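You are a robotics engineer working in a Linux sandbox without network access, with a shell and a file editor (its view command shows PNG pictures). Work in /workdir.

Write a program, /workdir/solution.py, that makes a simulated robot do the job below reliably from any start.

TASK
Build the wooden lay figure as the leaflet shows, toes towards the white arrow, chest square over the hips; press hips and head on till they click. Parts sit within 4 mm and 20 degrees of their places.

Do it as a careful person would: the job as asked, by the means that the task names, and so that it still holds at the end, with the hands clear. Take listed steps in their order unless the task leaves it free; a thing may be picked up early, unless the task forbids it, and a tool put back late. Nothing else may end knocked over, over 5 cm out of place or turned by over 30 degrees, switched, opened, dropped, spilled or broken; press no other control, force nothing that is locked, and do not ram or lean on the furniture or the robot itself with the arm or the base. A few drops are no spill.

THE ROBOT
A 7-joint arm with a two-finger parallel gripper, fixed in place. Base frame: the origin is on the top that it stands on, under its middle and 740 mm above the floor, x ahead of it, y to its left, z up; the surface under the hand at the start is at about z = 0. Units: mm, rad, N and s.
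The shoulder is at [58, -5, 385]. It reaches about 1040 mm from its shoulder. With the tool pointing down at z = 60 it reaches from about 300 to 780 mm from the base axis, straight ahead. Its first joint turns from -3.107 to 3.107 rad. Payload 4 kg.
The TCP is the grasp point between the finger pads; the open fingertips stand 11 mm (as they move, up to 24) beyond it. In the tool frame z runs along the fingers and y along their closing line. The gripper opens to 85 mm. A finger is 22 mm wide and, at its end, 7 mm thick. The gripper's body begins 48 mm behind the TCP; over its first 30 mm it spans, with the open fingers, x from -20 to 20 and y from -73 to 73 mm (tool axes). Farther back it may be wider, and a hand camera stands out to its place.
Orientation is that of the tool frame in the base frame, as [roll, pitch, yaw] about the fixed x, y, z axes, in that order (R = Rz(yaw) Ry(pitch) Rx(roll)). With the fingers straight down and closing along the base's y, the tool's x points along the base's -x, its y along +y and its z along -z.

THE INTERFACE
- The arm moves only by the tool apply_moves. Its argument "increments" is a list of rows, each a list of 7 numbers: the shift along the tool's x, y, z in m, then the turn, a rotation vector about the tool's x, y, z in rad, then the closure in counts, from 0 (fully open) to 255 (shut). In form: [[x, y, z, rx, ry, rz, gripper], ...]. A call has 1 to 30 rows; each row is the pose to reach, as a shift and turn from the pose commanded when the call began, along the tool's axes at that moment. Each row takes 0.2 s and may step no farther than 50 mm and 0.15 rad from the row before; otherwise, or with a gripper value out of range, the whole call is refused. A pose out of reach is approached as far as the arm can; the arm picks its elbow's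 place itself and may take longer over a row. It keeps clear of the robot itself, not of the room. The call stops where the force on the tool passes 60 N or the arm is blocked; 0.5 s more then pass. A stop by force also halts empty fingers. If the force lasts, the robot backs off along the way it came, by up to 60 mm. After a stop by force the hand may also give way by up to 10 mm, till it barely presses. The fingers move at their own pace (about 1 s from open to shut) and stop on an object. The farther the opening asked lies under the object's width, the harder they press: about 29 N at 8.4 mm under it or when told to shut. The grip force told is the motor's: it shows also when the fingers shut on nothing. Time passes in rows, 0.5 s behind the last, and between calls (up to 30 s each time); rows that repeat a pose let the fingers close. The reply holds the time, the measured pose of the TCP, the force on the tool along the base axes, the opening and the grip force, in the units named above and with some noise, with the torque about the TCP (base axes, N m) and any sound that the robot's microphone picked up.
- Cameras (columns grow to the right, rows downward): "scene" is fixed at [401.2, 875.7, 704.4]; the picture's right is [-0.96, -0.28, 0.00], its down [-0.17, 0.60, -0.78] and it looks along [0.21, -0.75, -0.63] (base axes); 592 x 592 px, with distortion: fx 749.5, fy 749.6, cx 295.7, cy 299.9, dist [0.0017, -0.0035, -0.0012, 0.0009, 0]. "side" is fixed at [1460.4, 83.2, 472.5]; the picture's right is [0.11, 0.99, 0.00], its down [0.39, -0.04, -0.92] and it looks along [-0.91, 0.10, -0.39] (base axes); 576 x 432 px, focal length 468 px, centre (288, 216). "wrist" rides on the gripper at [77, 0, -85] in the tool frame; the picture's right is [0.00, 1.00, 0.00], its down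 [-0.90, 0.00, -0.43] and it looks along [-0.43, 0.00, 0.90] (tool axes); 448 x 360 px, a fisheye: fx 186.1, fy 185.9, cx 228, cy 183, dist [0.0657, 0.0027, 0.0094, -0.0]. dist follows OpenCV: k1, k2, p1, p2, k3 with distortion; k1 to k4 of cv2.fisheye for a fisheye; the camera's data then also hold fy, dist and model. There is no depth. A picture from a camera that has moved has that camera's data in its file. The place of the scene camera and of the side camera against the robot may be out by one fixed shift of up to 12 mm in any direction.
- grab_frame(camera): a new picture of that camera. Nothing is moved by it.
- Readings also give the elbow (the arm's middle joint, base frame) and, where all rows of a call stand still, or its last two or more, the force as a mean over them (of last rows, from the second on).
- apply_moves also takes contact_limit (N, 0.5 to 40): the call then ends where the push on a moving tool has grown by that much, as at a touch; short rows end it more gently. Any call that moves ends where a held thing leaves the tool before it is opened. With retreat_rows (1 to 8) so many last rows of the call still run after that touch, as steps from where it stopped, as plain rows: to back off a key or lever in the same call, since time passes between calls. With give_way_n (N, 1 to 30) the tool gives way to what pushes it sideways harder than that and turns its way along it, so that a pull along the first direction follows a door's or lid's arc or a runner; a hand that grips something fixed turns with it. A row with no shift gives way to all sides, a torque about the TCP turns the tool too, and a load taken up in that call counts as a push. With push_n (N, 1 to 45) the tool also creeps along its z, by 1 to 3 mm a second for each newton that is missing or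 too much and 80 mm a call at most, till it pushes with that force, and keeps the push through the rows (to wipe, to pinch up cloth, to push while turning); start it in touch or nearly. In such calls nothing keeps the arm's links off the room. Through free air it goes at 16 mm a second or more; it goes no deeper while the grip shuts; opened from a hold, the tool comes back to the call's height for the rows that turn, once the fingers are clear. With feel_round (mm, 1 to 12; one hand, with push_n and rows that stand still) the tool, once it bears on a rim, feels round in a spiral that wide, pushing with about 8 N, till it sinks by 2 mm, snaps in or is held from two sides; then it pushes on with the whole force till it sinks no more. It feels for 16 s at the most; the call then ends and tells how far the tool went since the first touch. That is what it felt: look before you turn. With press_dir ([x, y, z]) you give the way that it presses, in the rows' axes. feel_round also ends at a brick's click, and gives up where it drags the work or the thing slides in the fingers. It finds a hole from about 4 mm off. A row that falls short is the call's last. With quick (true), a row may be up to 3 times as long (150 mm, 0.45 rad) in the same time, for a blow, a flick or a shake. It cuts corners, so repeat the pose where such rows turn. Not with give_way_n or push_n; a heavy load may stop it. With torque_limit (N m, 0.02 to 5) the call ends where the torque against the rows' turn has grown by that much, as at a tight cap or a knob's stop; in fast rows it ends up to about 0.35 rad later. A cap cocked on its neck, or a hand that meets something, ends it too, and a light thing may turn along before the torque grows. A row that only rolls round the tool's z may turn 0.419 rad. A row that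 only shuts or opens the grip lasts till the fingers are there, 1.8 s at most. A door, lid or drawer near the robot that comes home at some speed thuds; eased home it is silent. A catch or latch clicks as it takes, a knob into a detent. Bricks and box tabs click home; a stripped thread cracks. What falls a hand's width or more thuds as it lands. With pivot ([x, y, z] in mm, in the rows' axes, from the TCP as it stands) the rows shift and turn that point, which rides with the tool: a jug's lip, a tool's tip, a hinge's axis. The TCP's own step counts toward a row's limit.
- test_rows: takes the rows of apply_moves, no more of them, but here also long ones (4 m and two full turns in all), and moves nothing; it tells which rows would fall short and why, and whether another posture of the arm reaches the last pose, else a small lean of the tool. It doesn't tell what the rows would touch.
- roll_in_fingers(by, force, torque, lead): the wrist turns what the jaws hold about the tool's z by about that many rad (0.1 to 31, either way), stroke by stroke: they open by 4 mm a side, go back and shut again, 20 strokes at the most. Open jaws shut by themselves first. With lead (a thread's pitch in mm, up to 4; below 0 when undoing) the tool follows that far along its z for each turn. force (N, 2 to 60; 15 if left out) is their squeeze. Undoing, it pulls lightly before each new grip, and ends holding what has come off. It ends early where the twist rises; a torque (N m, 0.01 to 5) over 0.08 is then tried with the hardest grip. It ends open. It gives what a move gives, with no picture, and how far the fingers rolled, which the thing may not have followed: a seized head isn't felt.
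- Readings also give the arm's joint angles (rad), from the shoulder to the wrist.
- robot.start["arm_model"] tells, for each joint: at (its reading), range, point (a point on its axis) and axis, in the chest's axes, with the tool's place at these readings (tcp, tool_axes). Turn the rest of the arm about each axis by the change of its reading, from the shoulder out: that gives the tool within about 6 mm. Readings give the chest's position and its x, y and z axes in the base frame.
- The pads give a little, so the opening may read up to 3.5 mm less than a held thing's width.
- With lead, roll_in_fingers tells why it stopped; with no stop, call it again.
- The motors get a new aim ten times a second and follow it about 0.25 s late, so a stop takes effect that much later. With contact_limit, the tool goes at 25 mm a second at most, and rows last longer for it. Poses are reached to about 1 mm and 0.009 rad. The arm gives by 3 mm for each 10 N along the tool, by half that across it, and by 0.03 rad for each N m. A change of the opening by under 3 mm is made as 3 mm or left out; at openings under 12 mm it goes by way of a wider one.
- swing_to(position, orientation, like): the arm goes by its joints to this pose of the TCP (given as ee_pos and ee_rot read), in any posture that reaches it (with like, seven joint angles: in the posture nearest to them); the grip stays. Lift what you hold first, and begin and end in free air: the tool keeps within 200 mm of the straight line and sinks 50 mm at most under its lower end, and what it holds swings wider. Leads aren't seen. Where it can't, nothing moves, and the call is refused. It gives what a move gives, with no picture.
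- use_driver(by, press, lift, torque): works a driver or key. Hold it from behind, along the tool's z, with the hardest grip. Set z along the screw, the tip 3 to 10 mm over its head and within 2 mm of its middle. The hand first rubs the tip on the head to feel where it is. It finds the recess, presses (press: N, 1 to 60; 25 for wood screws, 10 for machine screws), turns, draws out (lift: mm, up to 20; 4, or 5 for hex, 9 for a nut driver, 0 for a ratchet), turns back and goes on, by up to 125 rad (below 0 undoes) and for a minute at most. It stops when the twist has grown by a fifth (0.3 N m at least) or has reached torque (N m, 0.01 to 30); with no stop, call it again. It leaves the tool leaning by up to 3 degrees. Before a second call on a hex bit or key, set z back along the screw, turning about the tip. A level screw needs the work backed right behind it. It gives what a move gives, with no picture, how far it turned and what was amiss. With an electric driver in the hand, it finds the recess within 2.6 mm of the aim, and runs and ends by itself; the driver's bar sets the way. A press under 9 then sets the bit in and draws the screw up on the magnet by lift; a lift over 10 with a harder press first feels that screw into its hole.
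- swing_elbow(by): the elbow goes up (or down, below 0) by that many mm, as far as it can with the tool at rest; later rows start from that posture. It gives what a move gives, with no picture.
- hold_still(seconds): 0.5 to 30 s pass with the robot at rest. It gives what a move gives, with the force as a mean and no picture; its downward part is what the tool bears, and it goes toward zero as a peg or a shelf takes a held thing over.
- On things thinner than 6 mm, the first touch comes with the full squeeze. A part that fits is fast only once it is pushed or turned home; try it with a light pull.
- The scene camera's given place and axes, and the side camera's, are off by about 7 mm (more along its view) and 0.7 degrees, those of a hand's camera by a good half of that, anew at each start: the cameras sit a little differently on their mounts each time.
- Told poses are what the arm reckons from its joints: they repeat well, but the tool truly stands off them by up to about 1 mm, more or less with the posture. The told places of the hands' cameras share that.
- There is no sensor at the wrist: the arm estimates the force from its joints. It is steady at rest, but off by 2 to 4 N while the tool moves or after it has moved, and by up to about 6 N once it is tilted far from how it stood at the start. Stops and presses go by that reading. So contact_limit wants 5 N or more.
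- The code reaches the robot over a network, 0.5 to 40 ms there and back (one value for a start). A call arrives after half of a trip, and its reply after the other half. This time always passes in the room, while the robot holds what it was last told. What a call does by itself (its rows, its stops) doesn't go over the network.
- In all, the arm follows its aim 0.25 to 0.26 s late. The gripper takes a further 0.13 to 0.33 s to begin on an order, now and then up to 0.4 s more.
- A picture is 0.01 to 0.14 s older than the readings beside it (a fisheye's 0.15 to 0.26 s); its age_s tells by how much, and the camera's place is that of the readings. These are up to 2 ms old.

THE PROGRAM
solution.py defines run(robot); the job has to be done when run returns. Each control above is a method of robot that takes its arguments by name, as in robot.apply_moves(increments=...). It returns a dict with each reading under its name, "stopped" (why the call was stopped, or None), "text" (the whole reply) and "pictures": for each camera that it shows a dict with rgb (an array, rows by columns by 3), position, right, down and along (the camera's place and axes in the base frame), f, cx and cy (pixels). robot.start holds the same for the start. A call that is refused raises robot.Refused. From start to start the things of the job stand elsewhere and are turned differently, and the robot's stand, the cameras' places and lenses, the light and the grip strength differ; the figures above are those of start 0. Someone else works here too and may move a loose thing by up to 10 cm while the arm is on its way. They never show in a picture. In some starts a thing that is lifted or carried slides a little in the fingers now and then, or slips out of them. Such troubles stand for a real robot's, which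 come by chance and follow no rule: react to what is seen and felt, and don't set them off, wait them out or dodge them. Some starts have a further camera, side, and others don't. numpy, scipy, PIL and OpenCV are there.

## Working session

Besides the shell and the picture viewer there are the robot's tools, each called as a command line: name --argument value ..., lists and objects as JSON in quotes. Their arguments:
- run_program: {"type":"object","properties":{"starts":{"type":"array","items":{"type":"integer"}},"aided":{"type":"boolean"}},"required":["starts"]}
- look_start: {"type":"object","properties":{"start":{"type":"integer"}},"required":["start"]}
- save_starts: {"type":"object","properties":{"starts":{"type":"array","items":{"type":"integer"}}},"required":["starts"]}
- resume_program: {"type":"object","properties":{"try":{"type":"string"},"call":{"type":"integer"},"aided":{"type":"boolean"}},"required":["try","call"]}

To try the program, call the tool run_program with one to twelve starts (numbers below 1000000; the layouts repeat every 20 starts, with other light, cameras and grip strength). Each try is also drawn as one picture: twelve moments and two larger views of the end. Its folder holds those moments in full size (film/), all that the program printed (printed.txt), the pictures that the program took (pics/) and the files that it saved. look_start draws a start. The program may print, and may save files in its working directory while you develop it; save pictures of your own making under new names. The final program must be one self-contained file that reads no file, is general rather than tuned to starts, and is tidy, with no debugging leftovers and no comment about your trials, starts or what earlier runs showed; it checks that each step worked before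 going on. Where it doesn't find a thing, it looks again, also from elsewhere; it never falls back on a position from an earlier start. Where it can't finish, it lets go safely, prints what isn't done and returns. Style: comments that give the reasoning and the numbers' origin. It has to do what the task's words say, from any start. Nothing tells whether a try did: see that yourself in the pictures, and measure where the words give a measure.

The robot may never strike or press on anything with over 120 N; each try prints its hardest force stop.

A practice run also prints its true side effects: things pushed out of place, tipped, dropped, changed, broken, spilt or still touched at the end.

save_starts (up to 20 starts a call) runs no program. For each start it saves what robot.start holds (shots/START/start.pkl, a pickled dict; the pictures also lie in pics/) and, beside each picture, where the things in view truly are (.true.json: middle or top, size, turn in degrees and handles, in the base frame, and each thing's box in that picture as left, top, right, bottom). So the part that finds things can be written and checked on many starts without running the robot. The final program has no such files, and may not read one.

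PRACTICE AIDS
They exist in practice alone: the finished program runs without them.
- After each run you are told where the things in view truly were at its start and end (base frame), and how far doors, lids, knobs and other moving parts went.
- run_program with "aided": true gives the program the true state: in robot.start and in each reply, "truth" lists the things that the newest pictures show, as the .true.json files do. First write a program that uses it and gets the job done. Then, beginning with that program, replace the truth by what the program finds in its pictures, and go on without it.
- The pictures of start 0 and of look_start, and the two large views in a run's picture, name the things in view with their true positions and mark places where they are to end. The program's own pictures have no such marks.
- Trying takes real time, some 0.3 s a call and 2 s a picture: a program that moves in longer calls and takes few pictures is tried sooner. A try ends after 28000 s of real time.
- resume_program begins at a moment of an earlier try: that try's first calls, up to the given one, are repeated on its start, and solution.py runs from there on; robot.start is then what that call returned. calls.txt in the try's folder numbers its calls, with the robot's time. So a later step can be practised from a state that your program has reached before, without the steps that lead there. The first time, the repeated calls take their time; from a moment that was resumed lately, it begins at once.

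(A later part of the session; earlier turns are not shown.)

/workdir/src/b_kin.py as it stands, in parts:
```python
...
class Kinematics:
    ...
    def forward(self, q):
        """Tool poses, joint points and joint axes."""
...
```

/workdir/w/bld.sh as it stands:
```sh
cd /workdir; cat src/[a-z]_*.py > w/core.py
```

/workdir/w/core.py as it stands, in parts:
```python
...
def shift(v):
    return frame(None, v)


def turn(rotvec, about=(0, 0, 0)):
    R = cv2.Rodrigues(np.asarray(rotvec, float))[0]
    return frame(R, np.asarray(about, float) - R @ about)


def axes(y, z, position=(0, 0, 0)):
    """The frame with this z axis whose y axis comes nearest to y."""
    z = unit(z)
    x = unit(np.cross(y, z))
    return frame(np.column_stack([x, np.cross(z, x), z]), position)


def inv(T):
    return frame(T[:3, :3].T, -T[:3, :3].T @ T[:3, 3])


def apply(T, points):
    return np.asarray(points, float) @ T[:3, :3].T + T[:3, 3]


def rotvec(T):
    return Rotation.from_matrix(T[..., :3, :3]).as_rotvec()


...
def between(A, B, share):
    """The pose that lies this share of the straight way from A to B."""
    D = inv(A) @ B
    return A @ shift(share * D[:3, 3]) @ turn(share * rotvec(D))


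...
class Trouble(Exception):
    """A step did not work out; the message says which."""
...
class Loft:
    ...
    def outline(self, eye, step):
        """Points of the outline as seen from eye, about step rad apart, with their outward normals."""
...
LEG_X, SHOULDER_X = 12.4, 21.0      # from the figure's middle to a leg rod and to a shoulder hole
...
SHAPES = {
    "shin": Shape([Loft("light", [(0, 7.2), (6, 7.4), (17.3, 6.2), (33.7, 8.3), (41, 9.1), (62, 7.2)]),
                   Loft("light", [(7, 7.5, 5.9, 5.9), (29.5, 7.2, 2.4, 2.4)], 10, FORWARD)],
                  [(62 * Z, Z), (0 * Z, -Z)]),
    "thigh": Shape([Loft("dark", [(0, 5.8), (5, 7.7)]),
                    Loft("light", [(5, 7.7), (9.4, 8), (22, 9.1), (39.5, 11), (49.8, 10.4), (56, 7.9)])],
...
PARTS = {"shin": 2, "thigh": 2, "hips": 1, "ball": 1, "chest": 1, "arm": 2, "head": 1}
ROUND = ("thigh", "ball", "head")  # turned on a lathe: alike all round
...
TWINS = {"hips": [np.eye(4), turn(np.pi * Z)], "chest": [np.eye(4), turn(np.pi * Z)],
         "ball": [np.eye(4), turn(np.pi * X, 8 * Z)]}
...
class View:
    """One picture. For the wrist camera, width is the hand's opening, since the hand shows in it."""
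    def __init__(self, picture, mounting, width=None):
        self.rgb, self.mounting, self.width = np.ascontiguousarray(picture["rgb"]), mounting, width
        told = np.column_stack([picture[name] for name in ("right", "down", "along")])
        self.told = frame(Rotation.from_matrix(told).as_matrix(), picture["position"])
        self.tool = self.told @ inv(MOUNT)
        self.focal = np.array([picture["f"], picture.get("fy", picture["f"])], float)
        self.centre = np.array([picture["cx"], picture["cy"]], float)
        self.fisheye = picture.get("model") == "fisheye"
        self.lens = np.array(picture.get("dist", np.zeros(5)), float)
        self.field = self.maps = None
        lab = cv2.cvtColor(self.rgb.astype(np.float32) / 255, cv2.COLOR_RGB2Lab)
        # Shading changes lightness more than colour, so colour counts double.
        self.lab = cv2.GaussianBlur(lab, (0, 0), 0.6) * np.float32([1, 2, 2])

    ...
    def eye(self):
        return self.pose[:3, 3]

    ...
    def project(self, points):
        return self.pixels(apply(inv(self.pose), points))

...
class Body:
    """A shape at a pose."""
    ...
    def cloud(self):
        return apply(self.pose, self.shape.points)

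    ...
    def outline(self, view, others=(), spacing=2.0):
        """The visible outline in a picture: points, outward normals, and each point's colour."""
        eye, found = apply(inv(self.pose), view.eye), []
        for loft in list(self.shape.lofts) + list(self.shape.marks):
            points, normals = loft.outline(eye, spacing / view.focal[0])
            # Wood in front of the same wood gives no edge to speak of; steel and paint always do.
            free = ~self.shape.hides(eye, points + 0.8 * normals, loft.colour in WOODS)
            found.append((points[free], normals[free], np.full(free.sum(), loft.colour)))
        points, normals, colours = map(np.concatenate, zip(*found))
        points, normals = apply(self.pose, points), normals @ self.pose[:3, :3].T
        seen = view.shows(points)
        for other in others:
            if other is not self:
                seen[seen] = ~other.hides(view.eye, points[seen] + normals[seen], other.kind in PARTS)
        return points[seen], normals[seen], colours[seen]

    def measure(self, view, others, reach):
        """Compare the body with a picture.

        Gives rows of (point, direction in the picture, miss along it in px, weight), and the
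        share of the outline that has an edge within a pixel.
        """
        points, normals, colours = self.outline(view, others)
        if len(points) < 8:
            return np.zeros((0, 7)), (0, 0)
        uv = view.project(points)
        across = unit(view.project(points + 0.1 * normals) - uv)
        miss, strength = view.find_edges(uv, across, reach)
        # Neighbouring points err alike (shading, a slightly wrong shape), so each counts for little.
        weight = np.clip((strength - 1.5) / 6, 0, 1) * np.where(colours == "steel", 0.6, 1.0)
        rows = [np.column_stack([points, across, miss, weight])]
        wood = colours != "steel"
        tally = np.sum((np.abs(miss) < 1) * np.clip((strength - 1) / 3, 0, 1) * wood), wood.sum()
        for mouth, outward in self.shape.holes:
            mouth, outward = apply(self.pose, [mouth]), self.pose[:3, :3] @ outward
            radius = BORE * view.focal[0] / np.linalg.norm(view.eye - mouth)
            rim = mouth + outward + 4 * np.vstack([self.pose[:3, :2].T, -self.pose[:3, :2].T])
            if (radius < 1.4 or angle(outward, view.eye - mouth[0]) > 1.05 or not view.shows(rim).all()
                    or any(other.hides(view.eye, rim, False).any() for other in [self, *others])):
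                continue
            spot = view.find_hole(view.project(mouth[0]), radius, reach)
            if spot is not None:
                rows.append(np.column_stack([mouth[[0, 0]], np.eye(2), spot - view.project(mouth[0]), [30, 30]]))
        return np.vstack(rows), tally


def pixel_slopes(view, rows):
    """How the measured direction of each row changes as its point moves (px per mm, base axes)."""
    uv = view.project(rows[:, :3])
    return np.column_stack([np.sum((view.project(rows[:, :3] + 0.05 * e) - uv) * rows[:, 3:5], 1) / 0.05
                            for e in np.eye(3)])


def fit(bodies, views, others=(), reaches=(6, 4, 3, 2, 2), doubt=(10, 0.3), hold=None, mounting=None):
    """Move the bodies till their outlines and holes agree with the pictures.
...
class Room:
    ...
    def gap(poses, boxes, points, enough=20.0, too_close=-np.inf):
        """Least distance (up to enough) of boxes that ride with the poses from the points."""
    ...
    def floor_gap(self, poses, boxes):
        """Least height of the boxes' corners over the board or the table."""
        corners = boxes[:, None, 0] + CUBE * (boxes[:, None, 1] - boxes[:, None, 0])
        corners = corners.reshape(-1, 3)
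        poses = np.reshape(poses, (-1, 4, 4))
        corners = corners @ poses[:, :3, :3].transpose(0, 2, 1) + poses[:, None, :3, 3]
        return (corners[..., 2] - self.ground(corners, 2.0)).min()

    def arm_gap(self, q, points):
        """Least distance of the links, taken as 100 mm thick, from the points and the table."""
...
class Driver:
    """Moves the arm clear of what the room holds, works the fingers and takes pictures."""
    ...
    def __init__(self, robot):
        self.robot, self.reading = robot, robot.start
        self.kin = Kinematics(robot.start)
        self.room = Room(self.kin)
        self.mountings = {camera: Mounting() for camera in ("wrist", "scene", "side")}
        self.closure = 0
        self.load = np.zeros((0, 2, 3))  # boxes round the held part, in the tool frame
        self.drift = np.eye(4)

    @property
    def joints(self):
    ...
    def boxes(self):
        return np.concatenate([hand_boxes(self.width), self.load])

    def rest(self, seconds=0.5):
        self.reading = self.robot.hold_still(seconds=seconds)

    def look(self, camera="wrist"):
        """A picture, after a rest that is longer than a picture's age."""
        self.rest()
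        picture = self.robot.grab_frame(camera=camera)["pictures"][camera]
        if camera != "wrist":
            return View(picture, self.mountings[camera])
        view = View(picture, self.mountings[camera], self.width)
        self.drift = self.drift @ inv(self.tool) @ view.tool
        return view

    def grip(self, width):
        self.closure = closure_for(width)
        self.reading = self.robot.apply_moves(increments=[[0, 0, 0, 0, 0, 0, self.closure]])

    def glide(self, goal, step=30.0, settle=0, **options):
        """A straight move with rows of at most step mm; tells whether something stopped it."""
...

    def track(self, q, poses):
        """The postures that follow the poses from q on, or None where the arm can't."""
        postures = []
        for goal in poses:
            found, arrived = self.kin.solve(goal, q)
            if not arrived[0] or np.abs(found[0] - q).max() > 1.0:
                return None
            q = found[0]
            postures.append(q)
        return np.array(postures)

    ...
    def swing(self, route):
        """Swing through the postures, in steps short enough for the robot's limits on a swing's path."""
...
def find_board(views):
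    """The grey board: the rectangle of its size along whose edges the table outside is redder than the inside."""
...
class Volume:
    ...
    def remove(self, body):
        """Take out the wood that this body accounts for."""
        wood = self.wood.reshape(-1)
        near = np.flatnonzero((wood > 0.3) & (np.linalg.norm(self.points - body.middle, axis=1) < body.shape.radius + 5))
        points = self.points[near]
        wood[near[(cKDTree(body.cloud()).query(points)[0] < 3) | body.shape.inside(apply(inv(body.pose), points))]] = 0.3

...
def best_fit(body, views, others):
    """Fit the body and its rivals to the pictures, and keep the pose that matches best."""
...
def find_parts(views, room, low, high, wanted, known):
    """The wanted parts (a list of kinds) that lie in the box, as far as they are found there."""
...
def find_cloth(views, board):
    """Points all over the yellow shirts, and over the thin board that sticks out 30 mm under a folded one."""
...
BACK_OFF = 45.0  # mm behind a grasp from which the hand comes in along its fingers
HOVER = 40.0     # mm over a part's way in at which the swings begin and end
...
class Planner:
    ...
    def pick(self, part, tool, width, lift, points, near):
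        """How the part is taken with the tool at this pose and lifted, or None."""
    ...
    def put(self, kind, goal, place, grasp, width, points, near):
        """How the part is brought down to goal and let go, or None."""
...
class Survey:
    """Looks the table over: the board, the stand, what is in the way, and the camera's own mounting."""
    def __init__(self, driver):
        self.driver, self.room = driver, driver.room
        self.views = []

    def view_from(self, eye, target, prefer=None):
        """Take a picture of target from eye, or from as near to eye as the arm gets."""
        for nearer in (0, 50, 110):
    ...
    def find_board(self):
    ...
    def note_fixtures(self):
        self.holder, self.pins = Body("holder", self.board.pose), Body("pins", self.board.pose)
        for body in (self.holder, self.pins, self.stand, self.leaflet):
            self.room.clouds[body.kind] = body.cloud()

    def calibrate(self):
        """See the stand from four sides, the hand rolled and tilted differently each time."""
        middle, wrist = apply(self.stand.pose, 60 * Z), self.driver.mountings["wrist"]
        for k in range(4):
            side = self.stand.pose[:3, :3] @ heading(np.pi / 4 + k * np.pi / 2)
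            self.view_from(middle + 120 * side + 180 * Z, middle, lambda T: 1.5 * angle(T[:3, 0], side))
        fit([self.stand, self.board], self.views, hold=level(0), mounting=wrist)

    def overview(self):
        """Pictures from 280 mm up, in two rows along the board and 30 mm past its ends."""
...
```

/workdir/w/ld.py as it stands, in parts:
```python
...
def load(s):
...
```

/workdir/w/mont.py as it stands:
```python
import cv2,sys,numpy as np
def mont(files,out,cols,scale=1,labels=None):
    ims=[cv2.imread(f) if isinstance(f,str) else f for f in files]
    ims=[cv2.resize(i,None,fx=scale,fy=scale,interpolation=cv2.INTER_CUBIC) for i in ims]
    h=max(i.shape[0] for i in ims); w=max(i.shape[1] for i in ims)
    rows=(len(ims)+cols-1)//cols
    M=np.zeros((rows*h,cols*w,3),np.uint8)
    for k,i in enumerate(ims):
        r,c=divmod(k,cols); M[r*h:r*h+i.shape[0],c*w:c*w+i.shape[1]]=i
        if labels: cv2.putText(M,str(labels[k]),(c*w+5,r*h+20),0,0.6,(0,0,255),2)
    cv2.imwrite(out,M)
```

```bash
cd /workdir; python3 - <<'E'
s=open('/workdir/src/e_view.py').read()
s=s.replace("        self.field = self.maps = None\n","        self.field = self.maps = None\n        self.carried = []  # the part in the hand, where it was for this picture\n")
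s=s.replace('''        for other in others:
            if other is not self:''','''        for other in [*others, *view.carried]:
            if other is not self:''')
s=s.replace("for other in [self, *others])):","for other in [self, *others, *view.carried])):")
s=s.replace('''def pixel_slopes(''','''class Group:
    """Bodies that are fitted as one rigid thing."""

    def __init__(self, bodies):
        self.bodies, self.shape = bodies, bodies[0].shape

    @property
    def pose(self):
        return self.bodies[0].pose

    @pose.setter
    def pose(self, pose):
        move = pose @ inv(self.pose)
        for body in self.bodies:
            body.pose = move @ body.pose

    @property
    def middle(self):
        return self.bodies[0].middle

    def measure(self, view, others, reach):
        rows, tallies = zip(*[body.measure(view, others, reach) for body in self.bodies])
        return np.vstack(rows), np.sum(tallies, 0)


def pixel_slopes(''')
open('/workdir/src/e_view.py','w').write(s)
s=open('/workdir/src/g_drive.py').read()
s=s.replace('''    def track(self, q, poses):''','''    def settle(self, goal, within=0.2):
        """Trim away what a move fell short by, since the bores leave only 0.5 mm of play."""
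        for _ in range(4):
            miss = inv(self.tool) @ goal
            if np.linalg.norm(miss[:3, 3]) < within and np.linalg.norm(rotvec(miss)) < within / 80:
                break
            self.glide(goal, settle=1)

    def track(self, q, poses):''')
open('/workdir/src/g_drive.py','w').write(s)
s=open('/workdir/src/k_survey.py').read()
s=s.replace('''        self.holder, self.pins = Body("holder", self.board.pose), Body("pins", self.board.pose)
        for body in (self.holder, self.pins, self.stand, self.leaflet):
            self.room.clouds[body.kind] = body.cloud()
''','''        self.holder.pose = self.pins.pose = self.board.pose
        self.room.note(self.holder, self.pins, self.stand, self.leaflet)
''')
s=s.replace('''        self.views = []

''','''        self.views = []
        self.holder, self.pins = Body("holder", np.eye(4)), Body("pins", np.eye(4))

''')
open('/workdir/src/k_survey.py','w').write(s)
E
cat > src/m_job.py <<'E'


class Seat(Place):
    """A place in the figure, given in the frame of the part that carries the rod or hole for it."""

    def __init__(self, kind, carrier, local, depth, drop):
        self.kind, self.carrier, self.local, self.depth, self.drop = kind, carrier, local, depth, drop

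    @property
    def pose(self):
        return self.carrier.pose @ self.local

    @property
    def poses(self):
        return [self.pose @ twin for twin in alike(self.kind)]


def alike(kind):
    spins = [turn(Z * yaw) for yaw in np.arange(24) * np.pi / 12] if kind in ROUND else [np.eye(4)]
    return [spin @ twin for spin in spins for twin in TWINS.get(kind, [np.eye(4)])]


def tidy(part):
    if part.kind == "ball" and part.pose[2, 2] < 0:
        part.pose = part.pose @ TWINS["ball"][1]
    if part.kind in ROUND and abs(part.pose[2, 2]) < 0.99:
        part.pose = axes(Z, part.pose[:3, 2], part.pose[:3, 3])


class Job:
    def __init__(self, robot):
        self.driver = Driver(robot)
        self.room, self.survey, self.planner = self.driver.room, Survey(self.driver), Planner(self.driver)
        self.loose, self.figure, self.held = [], [], None

    def prepare(self):
        s = self.survey
        s.find_board(), s.calibrate(), s.overview()
        self.figure = [s.stand]
        self.loose = find_parts(s.views[3:], self.room, (-440, -225), (440, 230),
                                [k for k, n in PARTS.items() for _ in range(n)], [s.holder, s.stand, s.leaflet])
        for part in self.loose:
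            tidy(part)
        self.room.note(*self.loose)
        self.room.clouds["cloth"] = find_cloth(s.views[3:], s.board)
        del self.room.clouds["unseen"]

    @property
    def bodies(self):
        return self.loose + self.figure + [self.survey.holder]

    def look(self):
        view = self.driver.look()
        if self.held:
            view.carried = [Body(self.held.kind, view.tool @ self.in_hand)]
        return view

    def stereo(self, offsets):
        driver, home, views = self.driver, self.driver.tool, []
        points = self.room.points()
        for offset in offsets:
            for rise in (0, 25, 50):
                goal = shift(Z * rise) @ home @ shift(offset)
                way = [between(a, goal, share) for a in (driver.tool, home) for share in (0.3, 0.65, 1)]
                postures = driver.track(driver.joints, way[:3])
                if (postures is not None and self.room.arm_gap(postures, points) > 8 and self.room.floor_gap(way, driver.boxes()) > 5
                        and self.room.gap(way, driver.boxes(), points) > 5):
                    driver.glide(goal)
                    views.append(self.look())
                    break
        driver.glide(home)
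        return views + [self.look()]

    def go(self, posture):
        route = self.driver.route(posture)
        if route is None:
            raise Trouble("no clear way")
        self.driver.swing(route)

    def take(self, plan):
        driver, part = self.driver, plan.part
        driver.grip(plan.pick.opening)
        self.go(plan.pick.posture)
        views = self.stereo([[-25, 40, 0], [-25, -40, 0]])
        before = part.pose
        best_fit(part, views, self.bodies)
        note("take", part.kind, len(views), part.match, *gap6(before, part.pose))
        tool = part.pose @ plan.grasp
        driver.glide(tool @ shift(-BACK_OFF * Z))
        stopped = driver.glide(tool, contact_limit=8)
        note(" at", stopped, *gap6(tool, driver.tool))
        driver.settle(tool)
        note(" settled", *gap6(tool, driver.tool))
        self.in_hand = inv(driver.tool) @ part.pose
        driver.grip(plan.width - 9)
        driver.rest()
        note(" width", driver.width, driver.reading["gripper_force"], *gap6(tool, driver.tool))
        self.held = part
        self.loose.remove(part)
        del self.room.clouds[part]
        self.check_hold()
        driver.glide(shift(Z * HOVER) @ driver.tool, step=10)
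        self.check_hold()
        points = apply(self.in_hand, part.shape.points[np.argsort(part.shape.points[:, 2])])
        driver.load = np.array([[c.min(0), c.max(0)] for c in np.array_split(points, 6)])

    def check_hold(self, view=None):
        view = view or self.look()
        body = view.carried[0]
        match = fit([body], [view], (), (3, 2, 2), (1.0, 0.03))[0]
        now = inv(view.tool) @ body.pose
        mouth = np.array([0, 0, -22 if body.kind == "arm" else 0])
        note(" hold", match, apply(now, mouth) - apply(self.in_hand, mouth), np.degrees(rotvec(now @ inv(self.in_hand))), self.driver.width)
        return now

    def insert(self, plan):
        driver, part, seat = self.driver, self.held, plan.place
        variant = inv(seat.pose) @ plan.goal
        self.go(plan.put.posture)
        views = self.stereo([[0, 35, 0], [0, -35, 0]])
        now = self.check_hold(views[-1])
        before = seat.pose
        match = fit([Group(self.figure)], views, self.bodies, (4, 3, 2, 2), (1.5, 0.003))
        note("insert", len(views), match, *gap6(before, seat.pose))
        self.in_hand = shift(Y * (apply(now, [0, 0, 0]) - self.in_hand[:3, 3])[1]) @ self.in_hand
        goal = seat.pose @ variant
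        tool = goal @ inv(self.in_hand)
        drop = (plan.put.tool @ inv(plan.grasp) @ inv(plan.goal))[2, 3]
        driver.glide(shift(Z * (seat.depth + 3)) @ tool, step=15)
        driver.settle(shift(Z * (seat.depth + 3)) @ tool)
        note(" entry", *gap6(shift(Z * (seat.depth + 3)) @ tool, driver.tool), driver.reading["force"])
        self.look()
        stopped = driver.glide(shift(Z * (seat.depth - 5)) @ tool, step=1.0, contact_limit=5)
        note(" in", stopped and driver.reading["stopped"], driver.tool[:3, 3] - tool[:3, 3], driver.reading["force"])
        if stopped:
            down = driver.tool[:3, :3].T @ -Z
            driver.reading = driver.robot.apply_moves(increments=[[0, 0, 0, 0, 0, 0, driver.closure]] * 3, push_n=8, feel_round=3, press_dir=down.tolist())
            note(" feel", driver.tool[:3, 3] - tool[:3, 3], extra(driver.reading))
            tool[:2, 3] = driver.tool[:2, 3]
        stopped = driver.glide(shift(Z * (drop + 0.5)) @ tool, step=5, contact_limit=10)
        note(" down", stopped and driver.reading["stopped"], driver.tool[:3, 3] - tool[:3, 3], driver.reading["force"], extra(driver.reading))
        if part.kind in ("hips", "head"):
            for k in range(3):
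                stopped = driver.glide(shift(Z * -5) @ driver.tool, step=0.5, contact_limit=15)
                note(" press", driver.tool[:3, 3] - tool[:3, 3], driver.reading["force"], extra(driver.reading))
                if "click" in driver.reading["text"] or driver.reading["force"][2] > 40:
                    break
            driver.glide(shift(Z * 1) @ tool)
        self.check_hold()
        driver.grip(plan.put.opening)
        self.held, driver.load, part.pose = None, driver.load[:0], goal
        driver.glide(driver.tool @ shift(-BACK_OFF * Z), step=10)
        self.figure.append(part)
        self.room.note(*self.figure)
        views = self.stereo([[-25, 40, 0], [-25, -40, 0]])
        fit([Group(self.figure[:-1])], views, self.bodies, (3, 2, 2), (1.0, 0.002))
        match = fit([part], views, self.bodies, (6, 4, 3, 2, 2), (3, 0.1))
        note(" seated", len(views), match, *gap6(seat.pose @ variant, part.pose))
        self.room.note(*self.figure)

    def seats(self, kind):
        stand = self.figure[0]
        get = lambda k: next(b for b in self.figure if b.kind == k)
        if kind == "shin": return [Seat(kind, stand, shift([x, 0, 25]), 125, 4) for x in (-LEG_X, LEG_X)]
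        if kind == "thigh": return [Seat(kind, stand, shift([x, 0, 87]), 63, 4) for x in (-LEG_X, LEG_X)]
        if kind == "hips": return [Seat(kind, stand, shift([0, 0, 143]), 7, 0)]
        if kind == "ball": return [Seat(kind, get("hips"), shift([0, 0, 28]), 74, 8)]
        if kind == "chest": return [Seat(kind, get("hips"), shift([0, 0, 44]), 58, 4)]
        if kind == "arm": return [Seat(kind, get("chest"), turn(Z * a) @ shift([21, 0, 50]), 22, 12) for a in (0, np.pi)]
        if kind == "head": return [Seat(kind, get("hips"), shift([0, 0, 94]), 8, 0)]

    def step(self, kind):
        seats = self.seats(kind)
        for part in [p for p in self.loose if p.kind == kind]:
            plan = self.planner.plan(part, seats)
            if plan is None:
                note("no plan", kind)
                continue
            self.take(plan)
            self.insert(plan)
            seats.remove(plan.place)
E
cat > w/dev_hook.py <<'E'

import pickle, time, traceback, io, os
np.set_printoptions(suppress=True, precision=2, linewidth=200)
NOTES=[]
def note(*a):
    NOTES.append(' '.join(str(np.round(x,2)) if isinstance(x,(float,np.ndarray,np.floating)) else str(x) for x in a))
    with open('notes.txt','a') as f: f.write('%d %s\n'%(Rec.me.n if Rec.me else 0,NOTES[-1]))
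def gap6(a,b):
    return b[:3,3]-a[:3,3], np.degrees(rotvec(b@inv(a)))
def extra(r):
    std=('clock','ee_','force','mean force','ft_t','gripper_','joint','elbow','chest')
    return ' | '.join(l for l in r['text'].split('\n') if not l.startswith(std))
class Rec:
    me=None
    def __init__(s,robot,n=0): s.r=robot; s.start=robot.start; s.Refused=robot.Refused; s.n=n; s.log=[]; s.t=0; Rec.me=s
    def __getattr__(s,name):
        f=getattr(s.r,name)
        def g(**k):
            s.n+=1; t=time.time()
            r=f(**k); s.t+=time.time()-t
            s.log.append((s.n,name,k,{a:b for a,b in r.items() if a not in('pictures',)}))
            return r
        return g
class Pk(pickle.Pickler):
    def persistent_id(s,o):
        if isinstance(o,type) and globals().get(o.__name__) is o and o.__module__==View.__module__: return ('c',o.__name__)
        if isinstance(o,Shape): return ('s',[k for k,v in SHAPES.items() if v is o][0])
        if isinstance(o,Rec): return ('r',0)
class Un(pickle.Unpickler):
    def persistent_load(s,p): return globals()[p[1]] if p[0]=='c' else SHAPES[p[1]] if p[0]=='s' else Rec.me
def _get(s):
    d=dict(s.__dict__); d.update(field=None,maps=None,lab=None); d['rgb']=cv2.imencode('.png',s.rgb)[1]; return d
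def _set(s,d):
    s.__dict__.update(d); s.rgb=cv2.imdecode(d['rgb'],1)
    s.lab=cv2.GaussianBlur(cv2.cvtColor(s.rgb.astype(np.float32)/255,cv2.COLOR_RGB2Lab),(0,0),0.6)*np.float32([1,2,2])
View.__getstate__,View.__setstate__=_get,_set
def dump(o,f):
    with open(f,'wb') as h: Pk(h,4).dump(o)
def undump(f): return Un(open(f,'rb')).load()
ALLVIEWS=[]
_look=Driver.look
def look(s,camera='wrist'):
    v=_look(s,camera); v.n=Rec.me.n; ALLVIEWS.append(v); return v
Driver.look=look
E
cat > w/exp1.py <<'E'
RESUME=None
def run(robot):
    t=time.time()
    if RESUME:
        robot=Rec(robot,RESUME[1]); job=undump('/workdir/runs/%s/ck%d.pkl'%RESUME); job.driver.reading=robot.start
    else:
        robot=Rec(robot); job=Job(robot)
    try:
        if not RESUME:
            job.prepare(); job.todo=list(PARTS); dump(job,'ck%d.pkl'%robot.n)
        while job.todo:
            job.step(job.todo.pop(0)); dump(job,'ck%d.pkl'%robot.n)
    except Exception: traceback.print_exc()
    finally:
        dump(dict(job=job,log=robot.log,views=ALLVIEWS),'log.pkl'); print(round(time.time()-t),round(robot.t))
E
sh w/bld.sh; cat w/core.py w/dev_hook.py w/exp1.py > solution.py; python3 -c "import solution"
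```

```text
(no output)
```

run_program --starts '[39]' --aided true

```text
start 39: the program ran to its end; ended at 326 s after 259 calls; force stops 0; side effects: none; picture: runs/007_start39/film.png
truly, at the start (base frame, mm): figure shin middle [753.0, 72.0, 40.0], turned 57.0 degrees; figure thigh middle [698.0, -60.0, 37.0], turned 28.0 degrees; figure shin middle [566.0, -73.0, 40.0], turned -68.0 degrees; figure thigh middle [604.0, 293.0, 28.0], turned 104.0 degrees; figure waist ball middle [739.0, -37.0, 17.0], turned 124.0 degrees; figure chest middle [689.0, 126.0, 34.0], turned -150.0 degrees; figure arm middle [476.0, 374.0, 15.0], turned 15.0 degrees; figure arm middle [543.0, 370.0, 6.0], turned -142.0 degrees; figure hips middle [735.0, -195.0, 14.0], turned -130.0 degrees; figure head middle [391.0, 368.0, 21.0], turned 41.0 degrees; figure stand middle [562.0, 96.0, 80.0], turned 135.0 degrees; lay figure board middle [576.0, 110.0, 55.0], turned 135.0 degrees; lay figure leaflet middle [382.0, -139.0, 133.0], turned 142.0 degrees
truly, at the end (base frame, mm): figure shin middle [577.0, 93.0, 56.0], turned 135.0 degrees; figure thigh middle [570.0, 86.0, 115.0], turned 34.0 degrees; figure shin middle [559.0, 113.0, 56.0], turned 140.0 degrees; figure thigh middle [604.0, 293.0, 28.0], turned 104.0 degrees; figure waist ball middle [739.0, -37.0, 17.0], turned 124.0 degrees; figure chest middle [636.0, 168.0, 25.0], turned -148.0 degrees; figure arm middle [476.0, 374.0, 15.0], turned 15.0 degrees; figure arm middle [543.0, 370.0, 6.0], turned -142.0 degrees; figure hips middle [735.0, -195.0, 14.0], turned -130.0 degrees; figure head middle [391.0, 368.0, 21.0], turned 41.0 degrees; yellow t-shirt middle [789.0, -344.0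, 32.0], its own corners (two of the hem, then the upper outer ends) [[718.0, -294.0, 2.0], [786.0, -335.0, 1.0], [753.0, -447.0, 1.0], [801.0, -251.0, 1.0]], the middle of its top edge [833.0, -427.0, 2.0], 20% lying open; lay figure leaflet middle [382.0, -139.0, 133.0], turned 142.0 degrees; figure stand middle [561.0, 96.0, 80.0], turned 133.0 degrees; lay figure board middle [576.0, 110.0, 55.0], turned 135.0 degrees
Traceback (most recent call last):
  File "solution.py", line 1640, in run
    job.step(job.todo.pop(0)); dump(job,'ck%d.pkl'%robot.n)
    ~~~~~~~~^^^^^^^^^^^^^^^^^
  File "solution.py", line 1583, in step
    self.insert(plan)
    ~~~~~~~~~~~^^^^^^
  File "solution.py", line 1533, in insert
    driver.settle(shift(Z * (seat.depth + 3)) @ tool)
    ~~~~~~~~~~~~~^^^^^^^^^^^^^^^^^^^^^^^^^^^^^^^^^^^^
  File "solution.py", line 778, in settle
    self.glide(goal, settle=1)
    ~~~~~~~~~~^^^^^^^^^^^^^^^^
  File "solution.py", line 769, in glide
    self.reading = self.robot.apply_moves(increments=rows, **options)
                   ~~~~~~~~~~~~~~~~~~~~~~^^^^^^^^^^^^^^^^^^^^^^^^^^^^
  File "solution.py", line 1604, in g
    r=f(**k); s.t+=time.time()-t
Refused: -1.5242554655808511 is not a number from -1.5 to 1.5
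285 252
```

```bash
cd /workdir; cat runs/007_start39/notes.txt; ls runs/007_start39
```

```text
70 take shin 3 0.97 [-0.27 -0.13  0.02] [0.12 0.23 0.28]
72  at False [0.73 0.5  0.25] [-0.42 -0.04 -0.25]
76  settled [0.03 0.51 0.65] [ 0.01 -0.11 -0.3 ]
78  width 18.0 23.9 [0.03 0.51 0.65] [ 0.01 -0.11 -0.3 ]
80  hold 0.95 [0.29 0.12 0.25] [-0.19  0.3  -0.08] 18.0
83  hold 0.95 [ 0.25 -0.05  0.28] [ 0.    0.3  -0.09] 18.0
93  hold 0.95 [ 0.56 -0.09  0.38] [ 0.07  0.67 -0.18] 18.0
93 insert 3 [0.88] [-0.14 -0.19  0.85] [-0.  0.  0.]
98  entry [-0.08  0.77 -0.61] [-0.24 -0.15  0.03] [1.6, 2.5, 0.5]
101  in False [  0.19   0.2  119.95] [0.5, 2.7, 0.1]
102  down False [-0.01 -0.09  0.35] [3.6, 1.5, 0.2] 
104  hold 0.6 [0.05 0.31 0.09] [-0.16  0.24 -0.25] 18.0
115  seated 3 [0.96] [ 0.18 -0.45  0.41] [0.14 0.35 1.48]
126 take shin 3 0.97 [-0.16 -0.14  0.24] [ 0.09  0.29 -0.4 ]
128  at False [-0.45  0.1  -0.09] [-0.02 -0.01 -0.16]
132  settled [-0.15 -0.2   0.01] [-0.02 -0.01 -0.1 ]
134  width 18.0 21.2 [-0.25 -0.2   0.11] [-0.02 -0.01 -0.1 ]
136  hold 0.95 [ 0.19  0.59 -0.23] [-0.59  0.17 -1.17] 18.0
139  hold 0.89 [ 0.27  0.53 -0.12] [-0.56  0.33 -1.04] 18.0
153  hold 0.98 [0.34 0.73 0.03] [-0.76  0.54 -0.55] 18.0
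153 insert 3 [0.98] [ 0.48 -0.26  0.81] [ 0.   -0.02 -0.01]
158  entry [-0.32  0.57 -0.39] [ 0.27 -0.29 -0.1 ] [-0.6, 1.4, -1.2]
161  in False [ -0.06   0.22 120.02] [-0.4, 1.9, 0.4]
162  down False [ 0.24 -0.58  0.72] [-1.0, 0.4, -1.3] 
164  hold 0.63 [ 1.07 -1.01  0.2 ] [0.49 1.89 0.19] 18.0
175  seated 3 [0.98] [-0.02  0.25  0.49] [-0.23  0.04  7.07]
189 take thigh 3 0.98 [ 0.11 -0.12 -0.13] [ 0.16 -0.47 -2.75]
191  at False [-0.36  0.17 -1.  ] [ 0.01 -0.07 -0.06]
195  settled [-0.97  0.57 -1.09] [-0.35  0.49 -0.06]
197  width 21.6 28.0 [-0.47  0.67  0.01] [-0.34  0.6  -0.06]
199  hold 0.96 [-0.01  0.03  0.06] [-0.23 -0.54  0.01] 21.6
202  hold 0.97 [0.07 0.1  0.07] [-0.35 -0.47  0.02] 21.6
212  hold 0.92 [-0.06  0.26  0.02] [-0.61 -0.62  0.03] 21.6
212 insert 3 [0.97] [0.13 0.55 0.76] [-0.06 -0.11 -0.07]
217  entry [ 0.08 -0.2  -0.25] [-0.33  0.28 -0.07] [0.6, 1.5, -1.6]
220  in False [-0.   -0.69 60.02] [1.1, 1.0, -0.3]
221  down False [-0.6  -1.79 12.02] [3.9, 0.0, 1.3] 
223  hold 0.94 [ 1.14  0.08 -0.04] [-0.74  1.02 -0.01] 21.6
228  seated 1 [0.98] [ 3.45 -0.25  1.23] [ 0.6  -1.47  0.34]
238 take thigh 2 0.96 [ 2.46 -1.21  2.98] [-0.46 -1.36  0.7 ]
240  at False [-8.98 -3.09 54.92] [ 0.16  0.1  -0.09]
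244  settled [-11.58  -6.3   46.83] [-0.47 -0.19  0.02]
246  width 12.3 0.1 [-11.58  -6.3   46.73] [-0.47 -0.19  0.02]
248  hold 0.01 [0.01 0.01 0.01] [ 0. -0.  0.] 12.3
251  hold 0.01 [0.01 0.01 0.  ] [ 0. -0.  0.] 12.3
255  hold 0.02 [1.07 2.04 0.79] [ 0.16 -0.17  0.2 ] 12.3
255 insert 1 [0.96] [-0.32  0.33  0.22] [-0.05 -0.1  -0.03]
calls.txt
ck175.pkl
ck59.pkl
film
film.png
log.pkl
notes.txt
pics
printed.txt
solution.py
```

View /workdir/runs/007_start39/film.png

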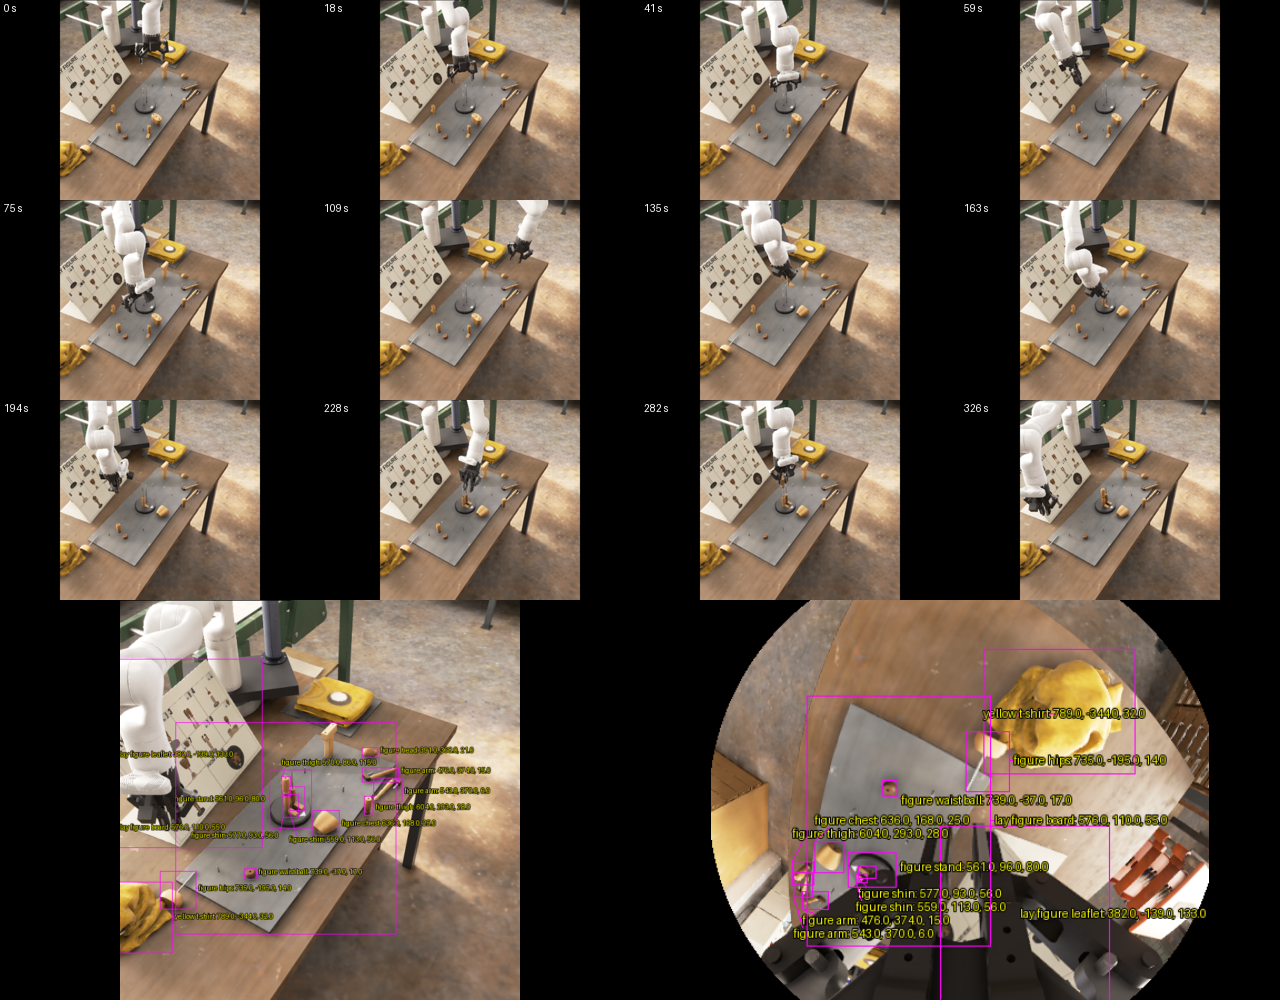

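```bash
cd /workdir/w; cat > lg.py <<'E'
import sys
exec(open('/workdir/w/core.py').read()); exec(open('/workdir/w/dev_hook.py').read())
from mont import mont
def draw(b,w,others=(),size=130,s=3,at=None):
    bs=b if isinstance(b,list) else [b]
    c=w.project(bs[0].middle if at is None else at); o=np.round(c)-size//2
    im=cv2.warpAffine(w.rgb[...,::-1].copy(),np.float32([[s,0,-o[0]*s],[0,s,-o[1]*s]]),(int(size*s),int(size*s)),flags=cv2.INTER_CUBIC)
    for b in bs:
      for u in (w.project(b.outline(w,others)[0])-o)*s: cv2.circle(im,tuple(np.round(u*8).astype(int)),5,(255,0,0),-1,cv2.LINE_AA,3)
    return im
def L(run): return undump(f'/workdir/runs/{run}/log.pkl')
def show(log,a,b):
    for n,name,k,r in log:
        if a<=n<=b and name!='grab_frame':
            inc=k.get('increments'); kk={x:y for x,y in k.items() if x not in('increments','like','orientation')}
            print(n,name[:5],(len(inc),(np.array(inc[-1][:6])*1000).round(1)) if inc else '',kk,r.get('clock'),r.get('ee_pos'),r.get('ee_rot'),r.get('force'),r.get('gripper_width'),extra(r)[:300])
E
python3 - <<'E'
exec(open('lg.py').read())
D=L('007_start39'); log=D['log']
last=None
for n,name,k,r in log:
    for t in r.get('truth') or []:
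        if 'chest' in t['name'] and (t['centre'],t['tilt'])!=last: last=(t['centre'],t['tilt']); print(n,name,r.get('clock'),last,t['yaw'])
show(log,71,76);show(log,191,195); show(log,213,226); show(log,238,241)
for v in D['views'][-12:]: print(v.n,np.linalg.det(v.tool[:3,:3]))
print(D['job'].driver.drift)
E
```

```text
1 apply_moves 0.9 ([689.0, 126.0, 34.0], 0) -150.0
61 swing_to 111.5 ([636.0, 168.0, 25.0], 80) -148.0
71 apply (1, array([ 0. ,  1.4, -0.5,  5.4, -3.2, -4.2])) {} 118.9 [732.9, 57.3, 104.0] [-3.131, -0.389, 0.995] [0.2, 0.2, -1.5] 29.9 
72 apply (2, array([ 0.4, -0.2, 44.7, -7.8,  0.8,  1.4])) {'contact_limit': 8} 121.2 [742.5, 72.7, 63.1] [3.14, -0.384, 0.991] [-0.3, 0.0, 0.7] 29.9 
73 apply (2, array([-0.9, -0.3, -0.1,  5.8,  5.8, -2.3])) {} 122.1 [741.4, 71.8, 62.9] [-3.14, -0.391, 0.998] [-0.3, 0.7, 0.6] 29.9 
74 apply (2, array([ 0.5,  0.1,  0.2,  0. , -1.2,  4.2])) {} 123.1 [741.4, 71.7, 62.9] [-3.14, -0.391, 0.998] [-0.5, 0.7, 0.7] 29.9 
75 apply (2, array([ 0.6,  0. ,  0.3,  0. , -1.2,  4.2])) {} 124.0 [742.2, 72.5, 62.2] [-3.131, -0.389, 0.986] [0.5, 0.2, 0.6] 29.9 
76 apply (2, array([-0.2, -0.2, -0.8, -4.4,  0.8, -7. ])) {} 124.9 [741.8, 72.7, 63.5] [-3.14, -0.391, 0.989] [0.8, 0.4, 0.0] 29.9 
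191 apply (2, array([ 0.4, -0.4, 45.2, -2.3,  5.8,  1. ])) {'contact_limit': 8} 257.8 [700.9, -60.5, 62.4] [-3.138, -0.014, -0.103] [0.9, 1.5, -1.4] 33.7 
192 apply (2, array([ 0.4,  0.1, -1. , -0.3, -1.2, -1. ])) {} 258.8 [701.4, -60.6, 64.6] [-3.138, -0.016, -0.103] [0.7, 2.4, -1.0] 33.7 
193 apply (2, array([-0.1,  0.1,  1.2, -0.2, -3.2, -1. ])) {} 259.7 [701.7, -60.7, 63.4] [-3.138, -0.014, -0.103] [0.7, 2.3, -0.8] 33.7 
194 apply (2, array([-0.4,  0. , -0. , -0.3, -1.2, -1. ])) {} 260.6 [701.7, -60.7, 63.5] [-3.138, -0.016, -0.103] [0.7, 2.1, -0.7] 33.7 
195 apply (2, array([-0.4,  0. ,  0.1, -0.2, -3.2, -1. ])) {} 261.6 [700.3, -60.1, 62.3] [3.138, -0.005, -0.103] [0.7, 0.7, -0.7] 33.7 
213 apply (3, array([-2.3, -0.3, 33.2, -7.6, -8.8, -1.4])) {} 277.5 [572.8, 88.0, 211.1] [3.138, 0.007, 0.255] [-0.4, 1.8, -0.4] 21.6 
214 apply (2, array([ 0.7, -0. ,  3.7, -4.6,  1.2, -1.3])) {} 278.4 [573.8, 87.6, 206.9] [3.129, 0.012, 0.255] [1.0, 0.5, -0.1] 21.6 
215 apply (2, array([-0.1, -0.7, -0.1,  4.4,  6.2, -1.3])) {} 279.4 [573.2, 88.4, 208.0] [3.133, 0.0, 0.255] [0.5, 0.6, -1.6] 21.6 
216 apply (2, array([ 0.3,  0.2,  0.9,  0.4, -5.8, -1.4])) {} 280.3 [573.6, 88.4, 206.6] [3.138, 0.007, 0.263] [0.2, 1.6, -1.4] 21.6 
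217 apply (2, array([-0.1,  0.1, -0.3, -4.6,  1.2,  6.7])) {} 281.2 [573.6, 88.1, 206.7] [3.129, 0.012, 0.255] [0.6, 1.5, -1.6] 21.6 
218 hold_  {'seconds': 0.5} 282.2 [573.6, 88.1, 206.8] [3.129, 0.012, 0.255] [0.5, 1.4, -1.5] 21.6 
220 apply (7, array([-0.3, -0.2,  6.2,  3.6,  6.2, -1.6])) {'contact_limit': 5} 284.2 [573.4, 87.7, 201.1] [3.131, -0.004, 0.255] [1.1, 1.0, -0.3] 21.6 
221 apply (10, array([-1.8,  0.3, 48.1,  1.6, -9.8, -1.8])) {'contact_limit': 10} 286.8 [572.8, 86.6, 153.1] [3.135, 0.005, 0.255] [3.9, 0.0, 1.3] 21.6 
222 hold_  {'seconds': 0.5} 287.8 [572.7, 86.6, 153.1] [3.135, 0.005, 0.255] [3.8, -0.1, 0.8] 21.6 
224 apply (1, array([0, 0, 0, 0, 0, 0])) {} 289.0 [571.4, 87.2, 152.6] [3.14, 0.012, 0.255] [-0.8, 1.5, 0.3] 28.4 
225 apply (2, array([  2.8,  -2.3, -19.5,   0. ,   0. ,  -0. ])) {} 289.9 [573.6, 90.2, 172.2] [3.138, 0.012, 0.255] [1.3, 0.7, -1.1] 28.4 
226 apply (1, array([ 0.,  0.,  0., -0., -0., -0.])) {} 290.7 [573.5, 90.3, 172.5] [3.14, 0.012, 0.255] [1.2, 0.7, -0.9] 28.4 
239 apply (1, array([ 1.1,  0.5,  0.2, -2.3, 21.5, -9.6])) {} 305.6 [598.7, 288.2, 114.9] [3.134, -0.002, -0.295] [1.0, 2.2, -0.9] 33.7 
240 apply (1, array([-2. ,  0.1,  2.2,  6.9,  2.5,  0.4])) {'contact_limit': 8} 306.4 [596.8, 289.1, 112.4] [-3.14, -0.002, -0.297] [0.7, 2.3, -0.5] 33.7 
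241 apply (2, array([ 0.2,  1.7,  2. , -2.2,  2.5, -1.6])) {} 307.3 [596.2, 287.0, 110.6] [-3.14, -0.01, -0.295] [0.5, 1.9, -0.7] 33.7 
202 0.9999999999999996
206 1.0
209 0.9999999999999993
212 1.0
219 0.9999999999999996
223 0.9999999999999998
228 1.0
235 1.000000000000001
238 1.0
248 1.0000000000000004
251 1.0000000000000004
255 0.9999999999999992
[[ 3.48  2.81 -0.12 -3.73]
 [ 2.8   2.26 -0.1  -2.34]
 [-0.13 -0.1   0.    0.31]
 [ 0.    0.    0.    1.  ]]
```

```bash
cd /workdir/w; python3 - <<'E'
exec(open('lg.py').read())
D=L('007_start39'); log=D['log']; kin=D['job'].driver.kin
np.set_printoptions(precision=1)
prev=None
for n,name,k,r in log:
    if 'joint angles' in r:
        q=np.array(r['joint angles'])
        if name=='apply_moves' and (71<=n<=77 or 94<=n<=102 or 128<=n<=132 or 191<=n<=195 or 213<=n<=220):
            inc=np.array(k['increments'][-1][:6]); T=kin.forward(prev)[0][0]
            goal=T@shift(inc[:3]*1000)@turn(inc[3:])
            qq=prev.copy()
            for _ in range(4):
                Tt,P,A=kin.forward(qq); miss=np.r_[goal[:3,3]-Tt[0,:3,3],200*rotvec(goal@inv(Tt[0]))]
                J=np.concatenate([np.cross(A,Tt[:,None,:3,3]-P),200*A],2)[0].T; qq=qq+np.linalg.pinv(J)@miss
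            print(n,'asked',(qq-prev)*1000,'got',((q-prev)*1000).round().astype(int))
        prev=q
show(log,58,62)
E
```

```text
71 asked [  0.1   4.5   3.2 -15.    4.8  16.5  -2. ] got [ -3   8   3 -25   5  28  -2]
72 asked [ 23.4  80.6  -6.9 -34.7 -13.  -59.8   0.3] got [ 29  81  -5 -37  -1 -63 -16]
73 asked [-8.1  1.8 -7.4 -0.4 -2.   3.3 10.3] got [-12   0 -12   4  -4   0  19]
74 asked [ 2.3  0.8  2.5 -2.6 -0.4  2.1 -6. ] got [0 0 2 0 0 0 0]
75 asked [ 2.5  0.8  2.6 -2.6 -0.4  2.  -6.2] got [  5   5   5 -12   0  12 -17]
76 asked [-0.9 -4.2 -2.6  8.9  0.7 -9.3  8.2] got [ -1  -7  -4  14  -2 -16   7]
77 asked [-0. -0. -0.  0. -0.  0.  0.] got [0 0 0 0 0 0 0]
94 asked [ -4.1  34.3  -2.6  53.8  -7.9 -93.5  20.8] got [  7  33  15  56 -19 -96  29]
95 asked [-2.9  0.5 -1.2 -2.6 -1.7  4.9  1.6] got [-7  0 -5  0 -4  2  7]
96 asked [ 4.5  1.3  2.5 -0.6  2.3  1.5 -6.2] got [ 5  5  4 -9  5 12 -9]
97 asked [-1.8 -5.3 -1.5  8.6 -2.  -9.6  3.4] got [ -5  -9  -4  14  -3 -16   7]
98 asked [ 4.2  3.3  2.7 -5.5  2.5  4.4 -6.4] got [ 7  4  4 -3  3  2 -8]
101 asked [ -3.6  11.2  -0.9   4.3  -1.9 -12.7   6.7] got [ -2  10  -2   3   2 -14   5]
102 asked [  -4.6  184.    -4.7   38.9  -12.2 -213.1   62.7] got [  -5  185   -5   37  -10 -209   56]
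128 asked [ 20.5  53.2  -5.9  43.7 -12.7 -95.4   2.6] got [ 18  55 -12  44  -6 -98  -4]
129 asked [ 0.3  1.2 -0.1 -3.5  1.1  3.   1. ] got [ 0  0  0 -4  0  2 -2]
130 asked [-0.2  0.1 -0.3 -0.4  1.1  1.2  1.9] got [0 0 0 0 0 0 0]
131 asked [-0.2  0.4 -0.4  0.5  1.  -0.   2.2] got [ 0  0 -2  0  6  3  6]
132 asked [-0.4 -0.3  0.2  2.  -2.7 -2.7 -3.5] got [-2  0  0  4 -4 -5 -4]
191 asked [  3.1  66.4   2.2   9.9  -0.1 -82.1  -2.8] got [  5  66   3  14   0 -86  -3]
192 asked [-0.1  0.1 -0.  -4.1  0.3  5.2  0.8] got [ 0 -2  0 -2  0  3  0]
193 asked [-0.   3.8  0.  -4.9  0.3  4.3  0.8] got [ 0  2  0 -2  0 -1  0]
194 asked [ 0.1 -0.2 -0.1  0.4  0.4  1.   0.7] got [0 0 0 2 0 0 0]
195 asked [ 0.1  1.4  0.  -3.1  0.3  4.9  0.7] got [  5   7   6 -14   4  17  -7]
213 asked [  7.9  45.    4.7  37.3   6.9 -74.2  -7.2] got [  3  45   3  34   4 -70  -6]
214 asked [  4.3   5.6   2.5   3.1   3.7 -10.2  -3.3] got [ 7  9  3 -3  5 -2 -7]
215 asked [-3.6 -3.8 -3.4  7.7 -3.2 -9.8  4.1] got [ -1  -9  -1  16  -3 -17   4]
216 asked [-0.4  5.3 -0.2 -7.3  0.2  7.8  1.5] got [ -6   9  -5 -11   0  10  10]
217 asked [ 5.2 -1.7  4.5  2.   1.9 -1.9 -9.6] got [  9   2   6  -5   3   5 -14]
220 asked [ -4.    5.   -3.   14.5  -2.5 -25.4   4.6] got [ -3  -2  -1  26  -2 -38   2]
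58 hold_  {'seconds': 0.5} 87.0 [467.1, 390.7, 197.6] [-2.932, -0.059, 2.588] [0.9, 0.7, -0.2] 85.1 
60 apply (1, array([0, 0, 0, 0, 0, 0])) {} 108.6 [467.1, 390.6, 197.5] [-2.932, -0.059, 2.588] [0.9, 0.7, -0.2] 29.9 
61 swing  {'position': [732.1634201446007, 57.97518096762781, 104.12039275372756]} 111.5 [732.4, 57.9, 104.2] [-3.141, -0.395, 0.988] [-1.0, 1.8, -1.9] 30.4 
62 apply (2, array([-25.,  40.,   0.,   0.,   0.,  -0.])) {} 112.4 [752.6, 17.0, 94.3] [-3.142, -0.394, 0.989] [1.2, 0.8, -0.6] 29.9 
```

```bash
cd /workdir; python3 - <<'E'
s=open('/workdir/src/g_drive.py').read()
s=s.replace('''        self.drift = self.drift @ inv(self.tool) @ view.tool
''','''        self.drift = np.eye(4)
        self.drift = inv(self.tool) @ view.tool
''')
open('/workdir/src/g_drive.py','w').write(s)
E
cat > w/exp2.py <<'E'
def run(robot):
    robot=Rec(robot); out={}
    def mv(v,rep=1,**k):
        r=robot.apply_moves(increments=[[v[0]/1000,v[1]/1000,v[2]/1000,v[3]/1000,v[4]/1000,v[5]/1000,0]]*rep,**k); return np.r_[r['ee_pos'],r['ee_rot'],r['joint angles']]
    robot.swing_to(position=[500,-250,360],orientation=[3.0,0.2,2.5])
    for name,v,n in (('x',[.25,0,0,0,0,0],16),('z',[0,0,.25,0,0,0],16),('ry',[0,0,0,0,2,0],16),('rz',[0,0,0,0,0,2],16)):
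        out[name]=[mv([0]*6)]+[mv(v) for _ in range(n)]+[mv(-np.array(v)) for _ in range(n//2)]
    out['back']=[mv([0]*6)]
    for k in range(4): out['back']+=[mv([10,5,-7,20,0,0]),mv([-10,-5*np.cos(.02)+7*np.sin(.02),5*np.sin(.02)+7*np.cos(.02),-20,0,0])]
    pickle.dump(out,open('o.pkl','wb'))
E
sh w/bld.sh; cat w/core.py w/dev_hook.py w/exp2.py > solution.py
```

```text
(no output)
```

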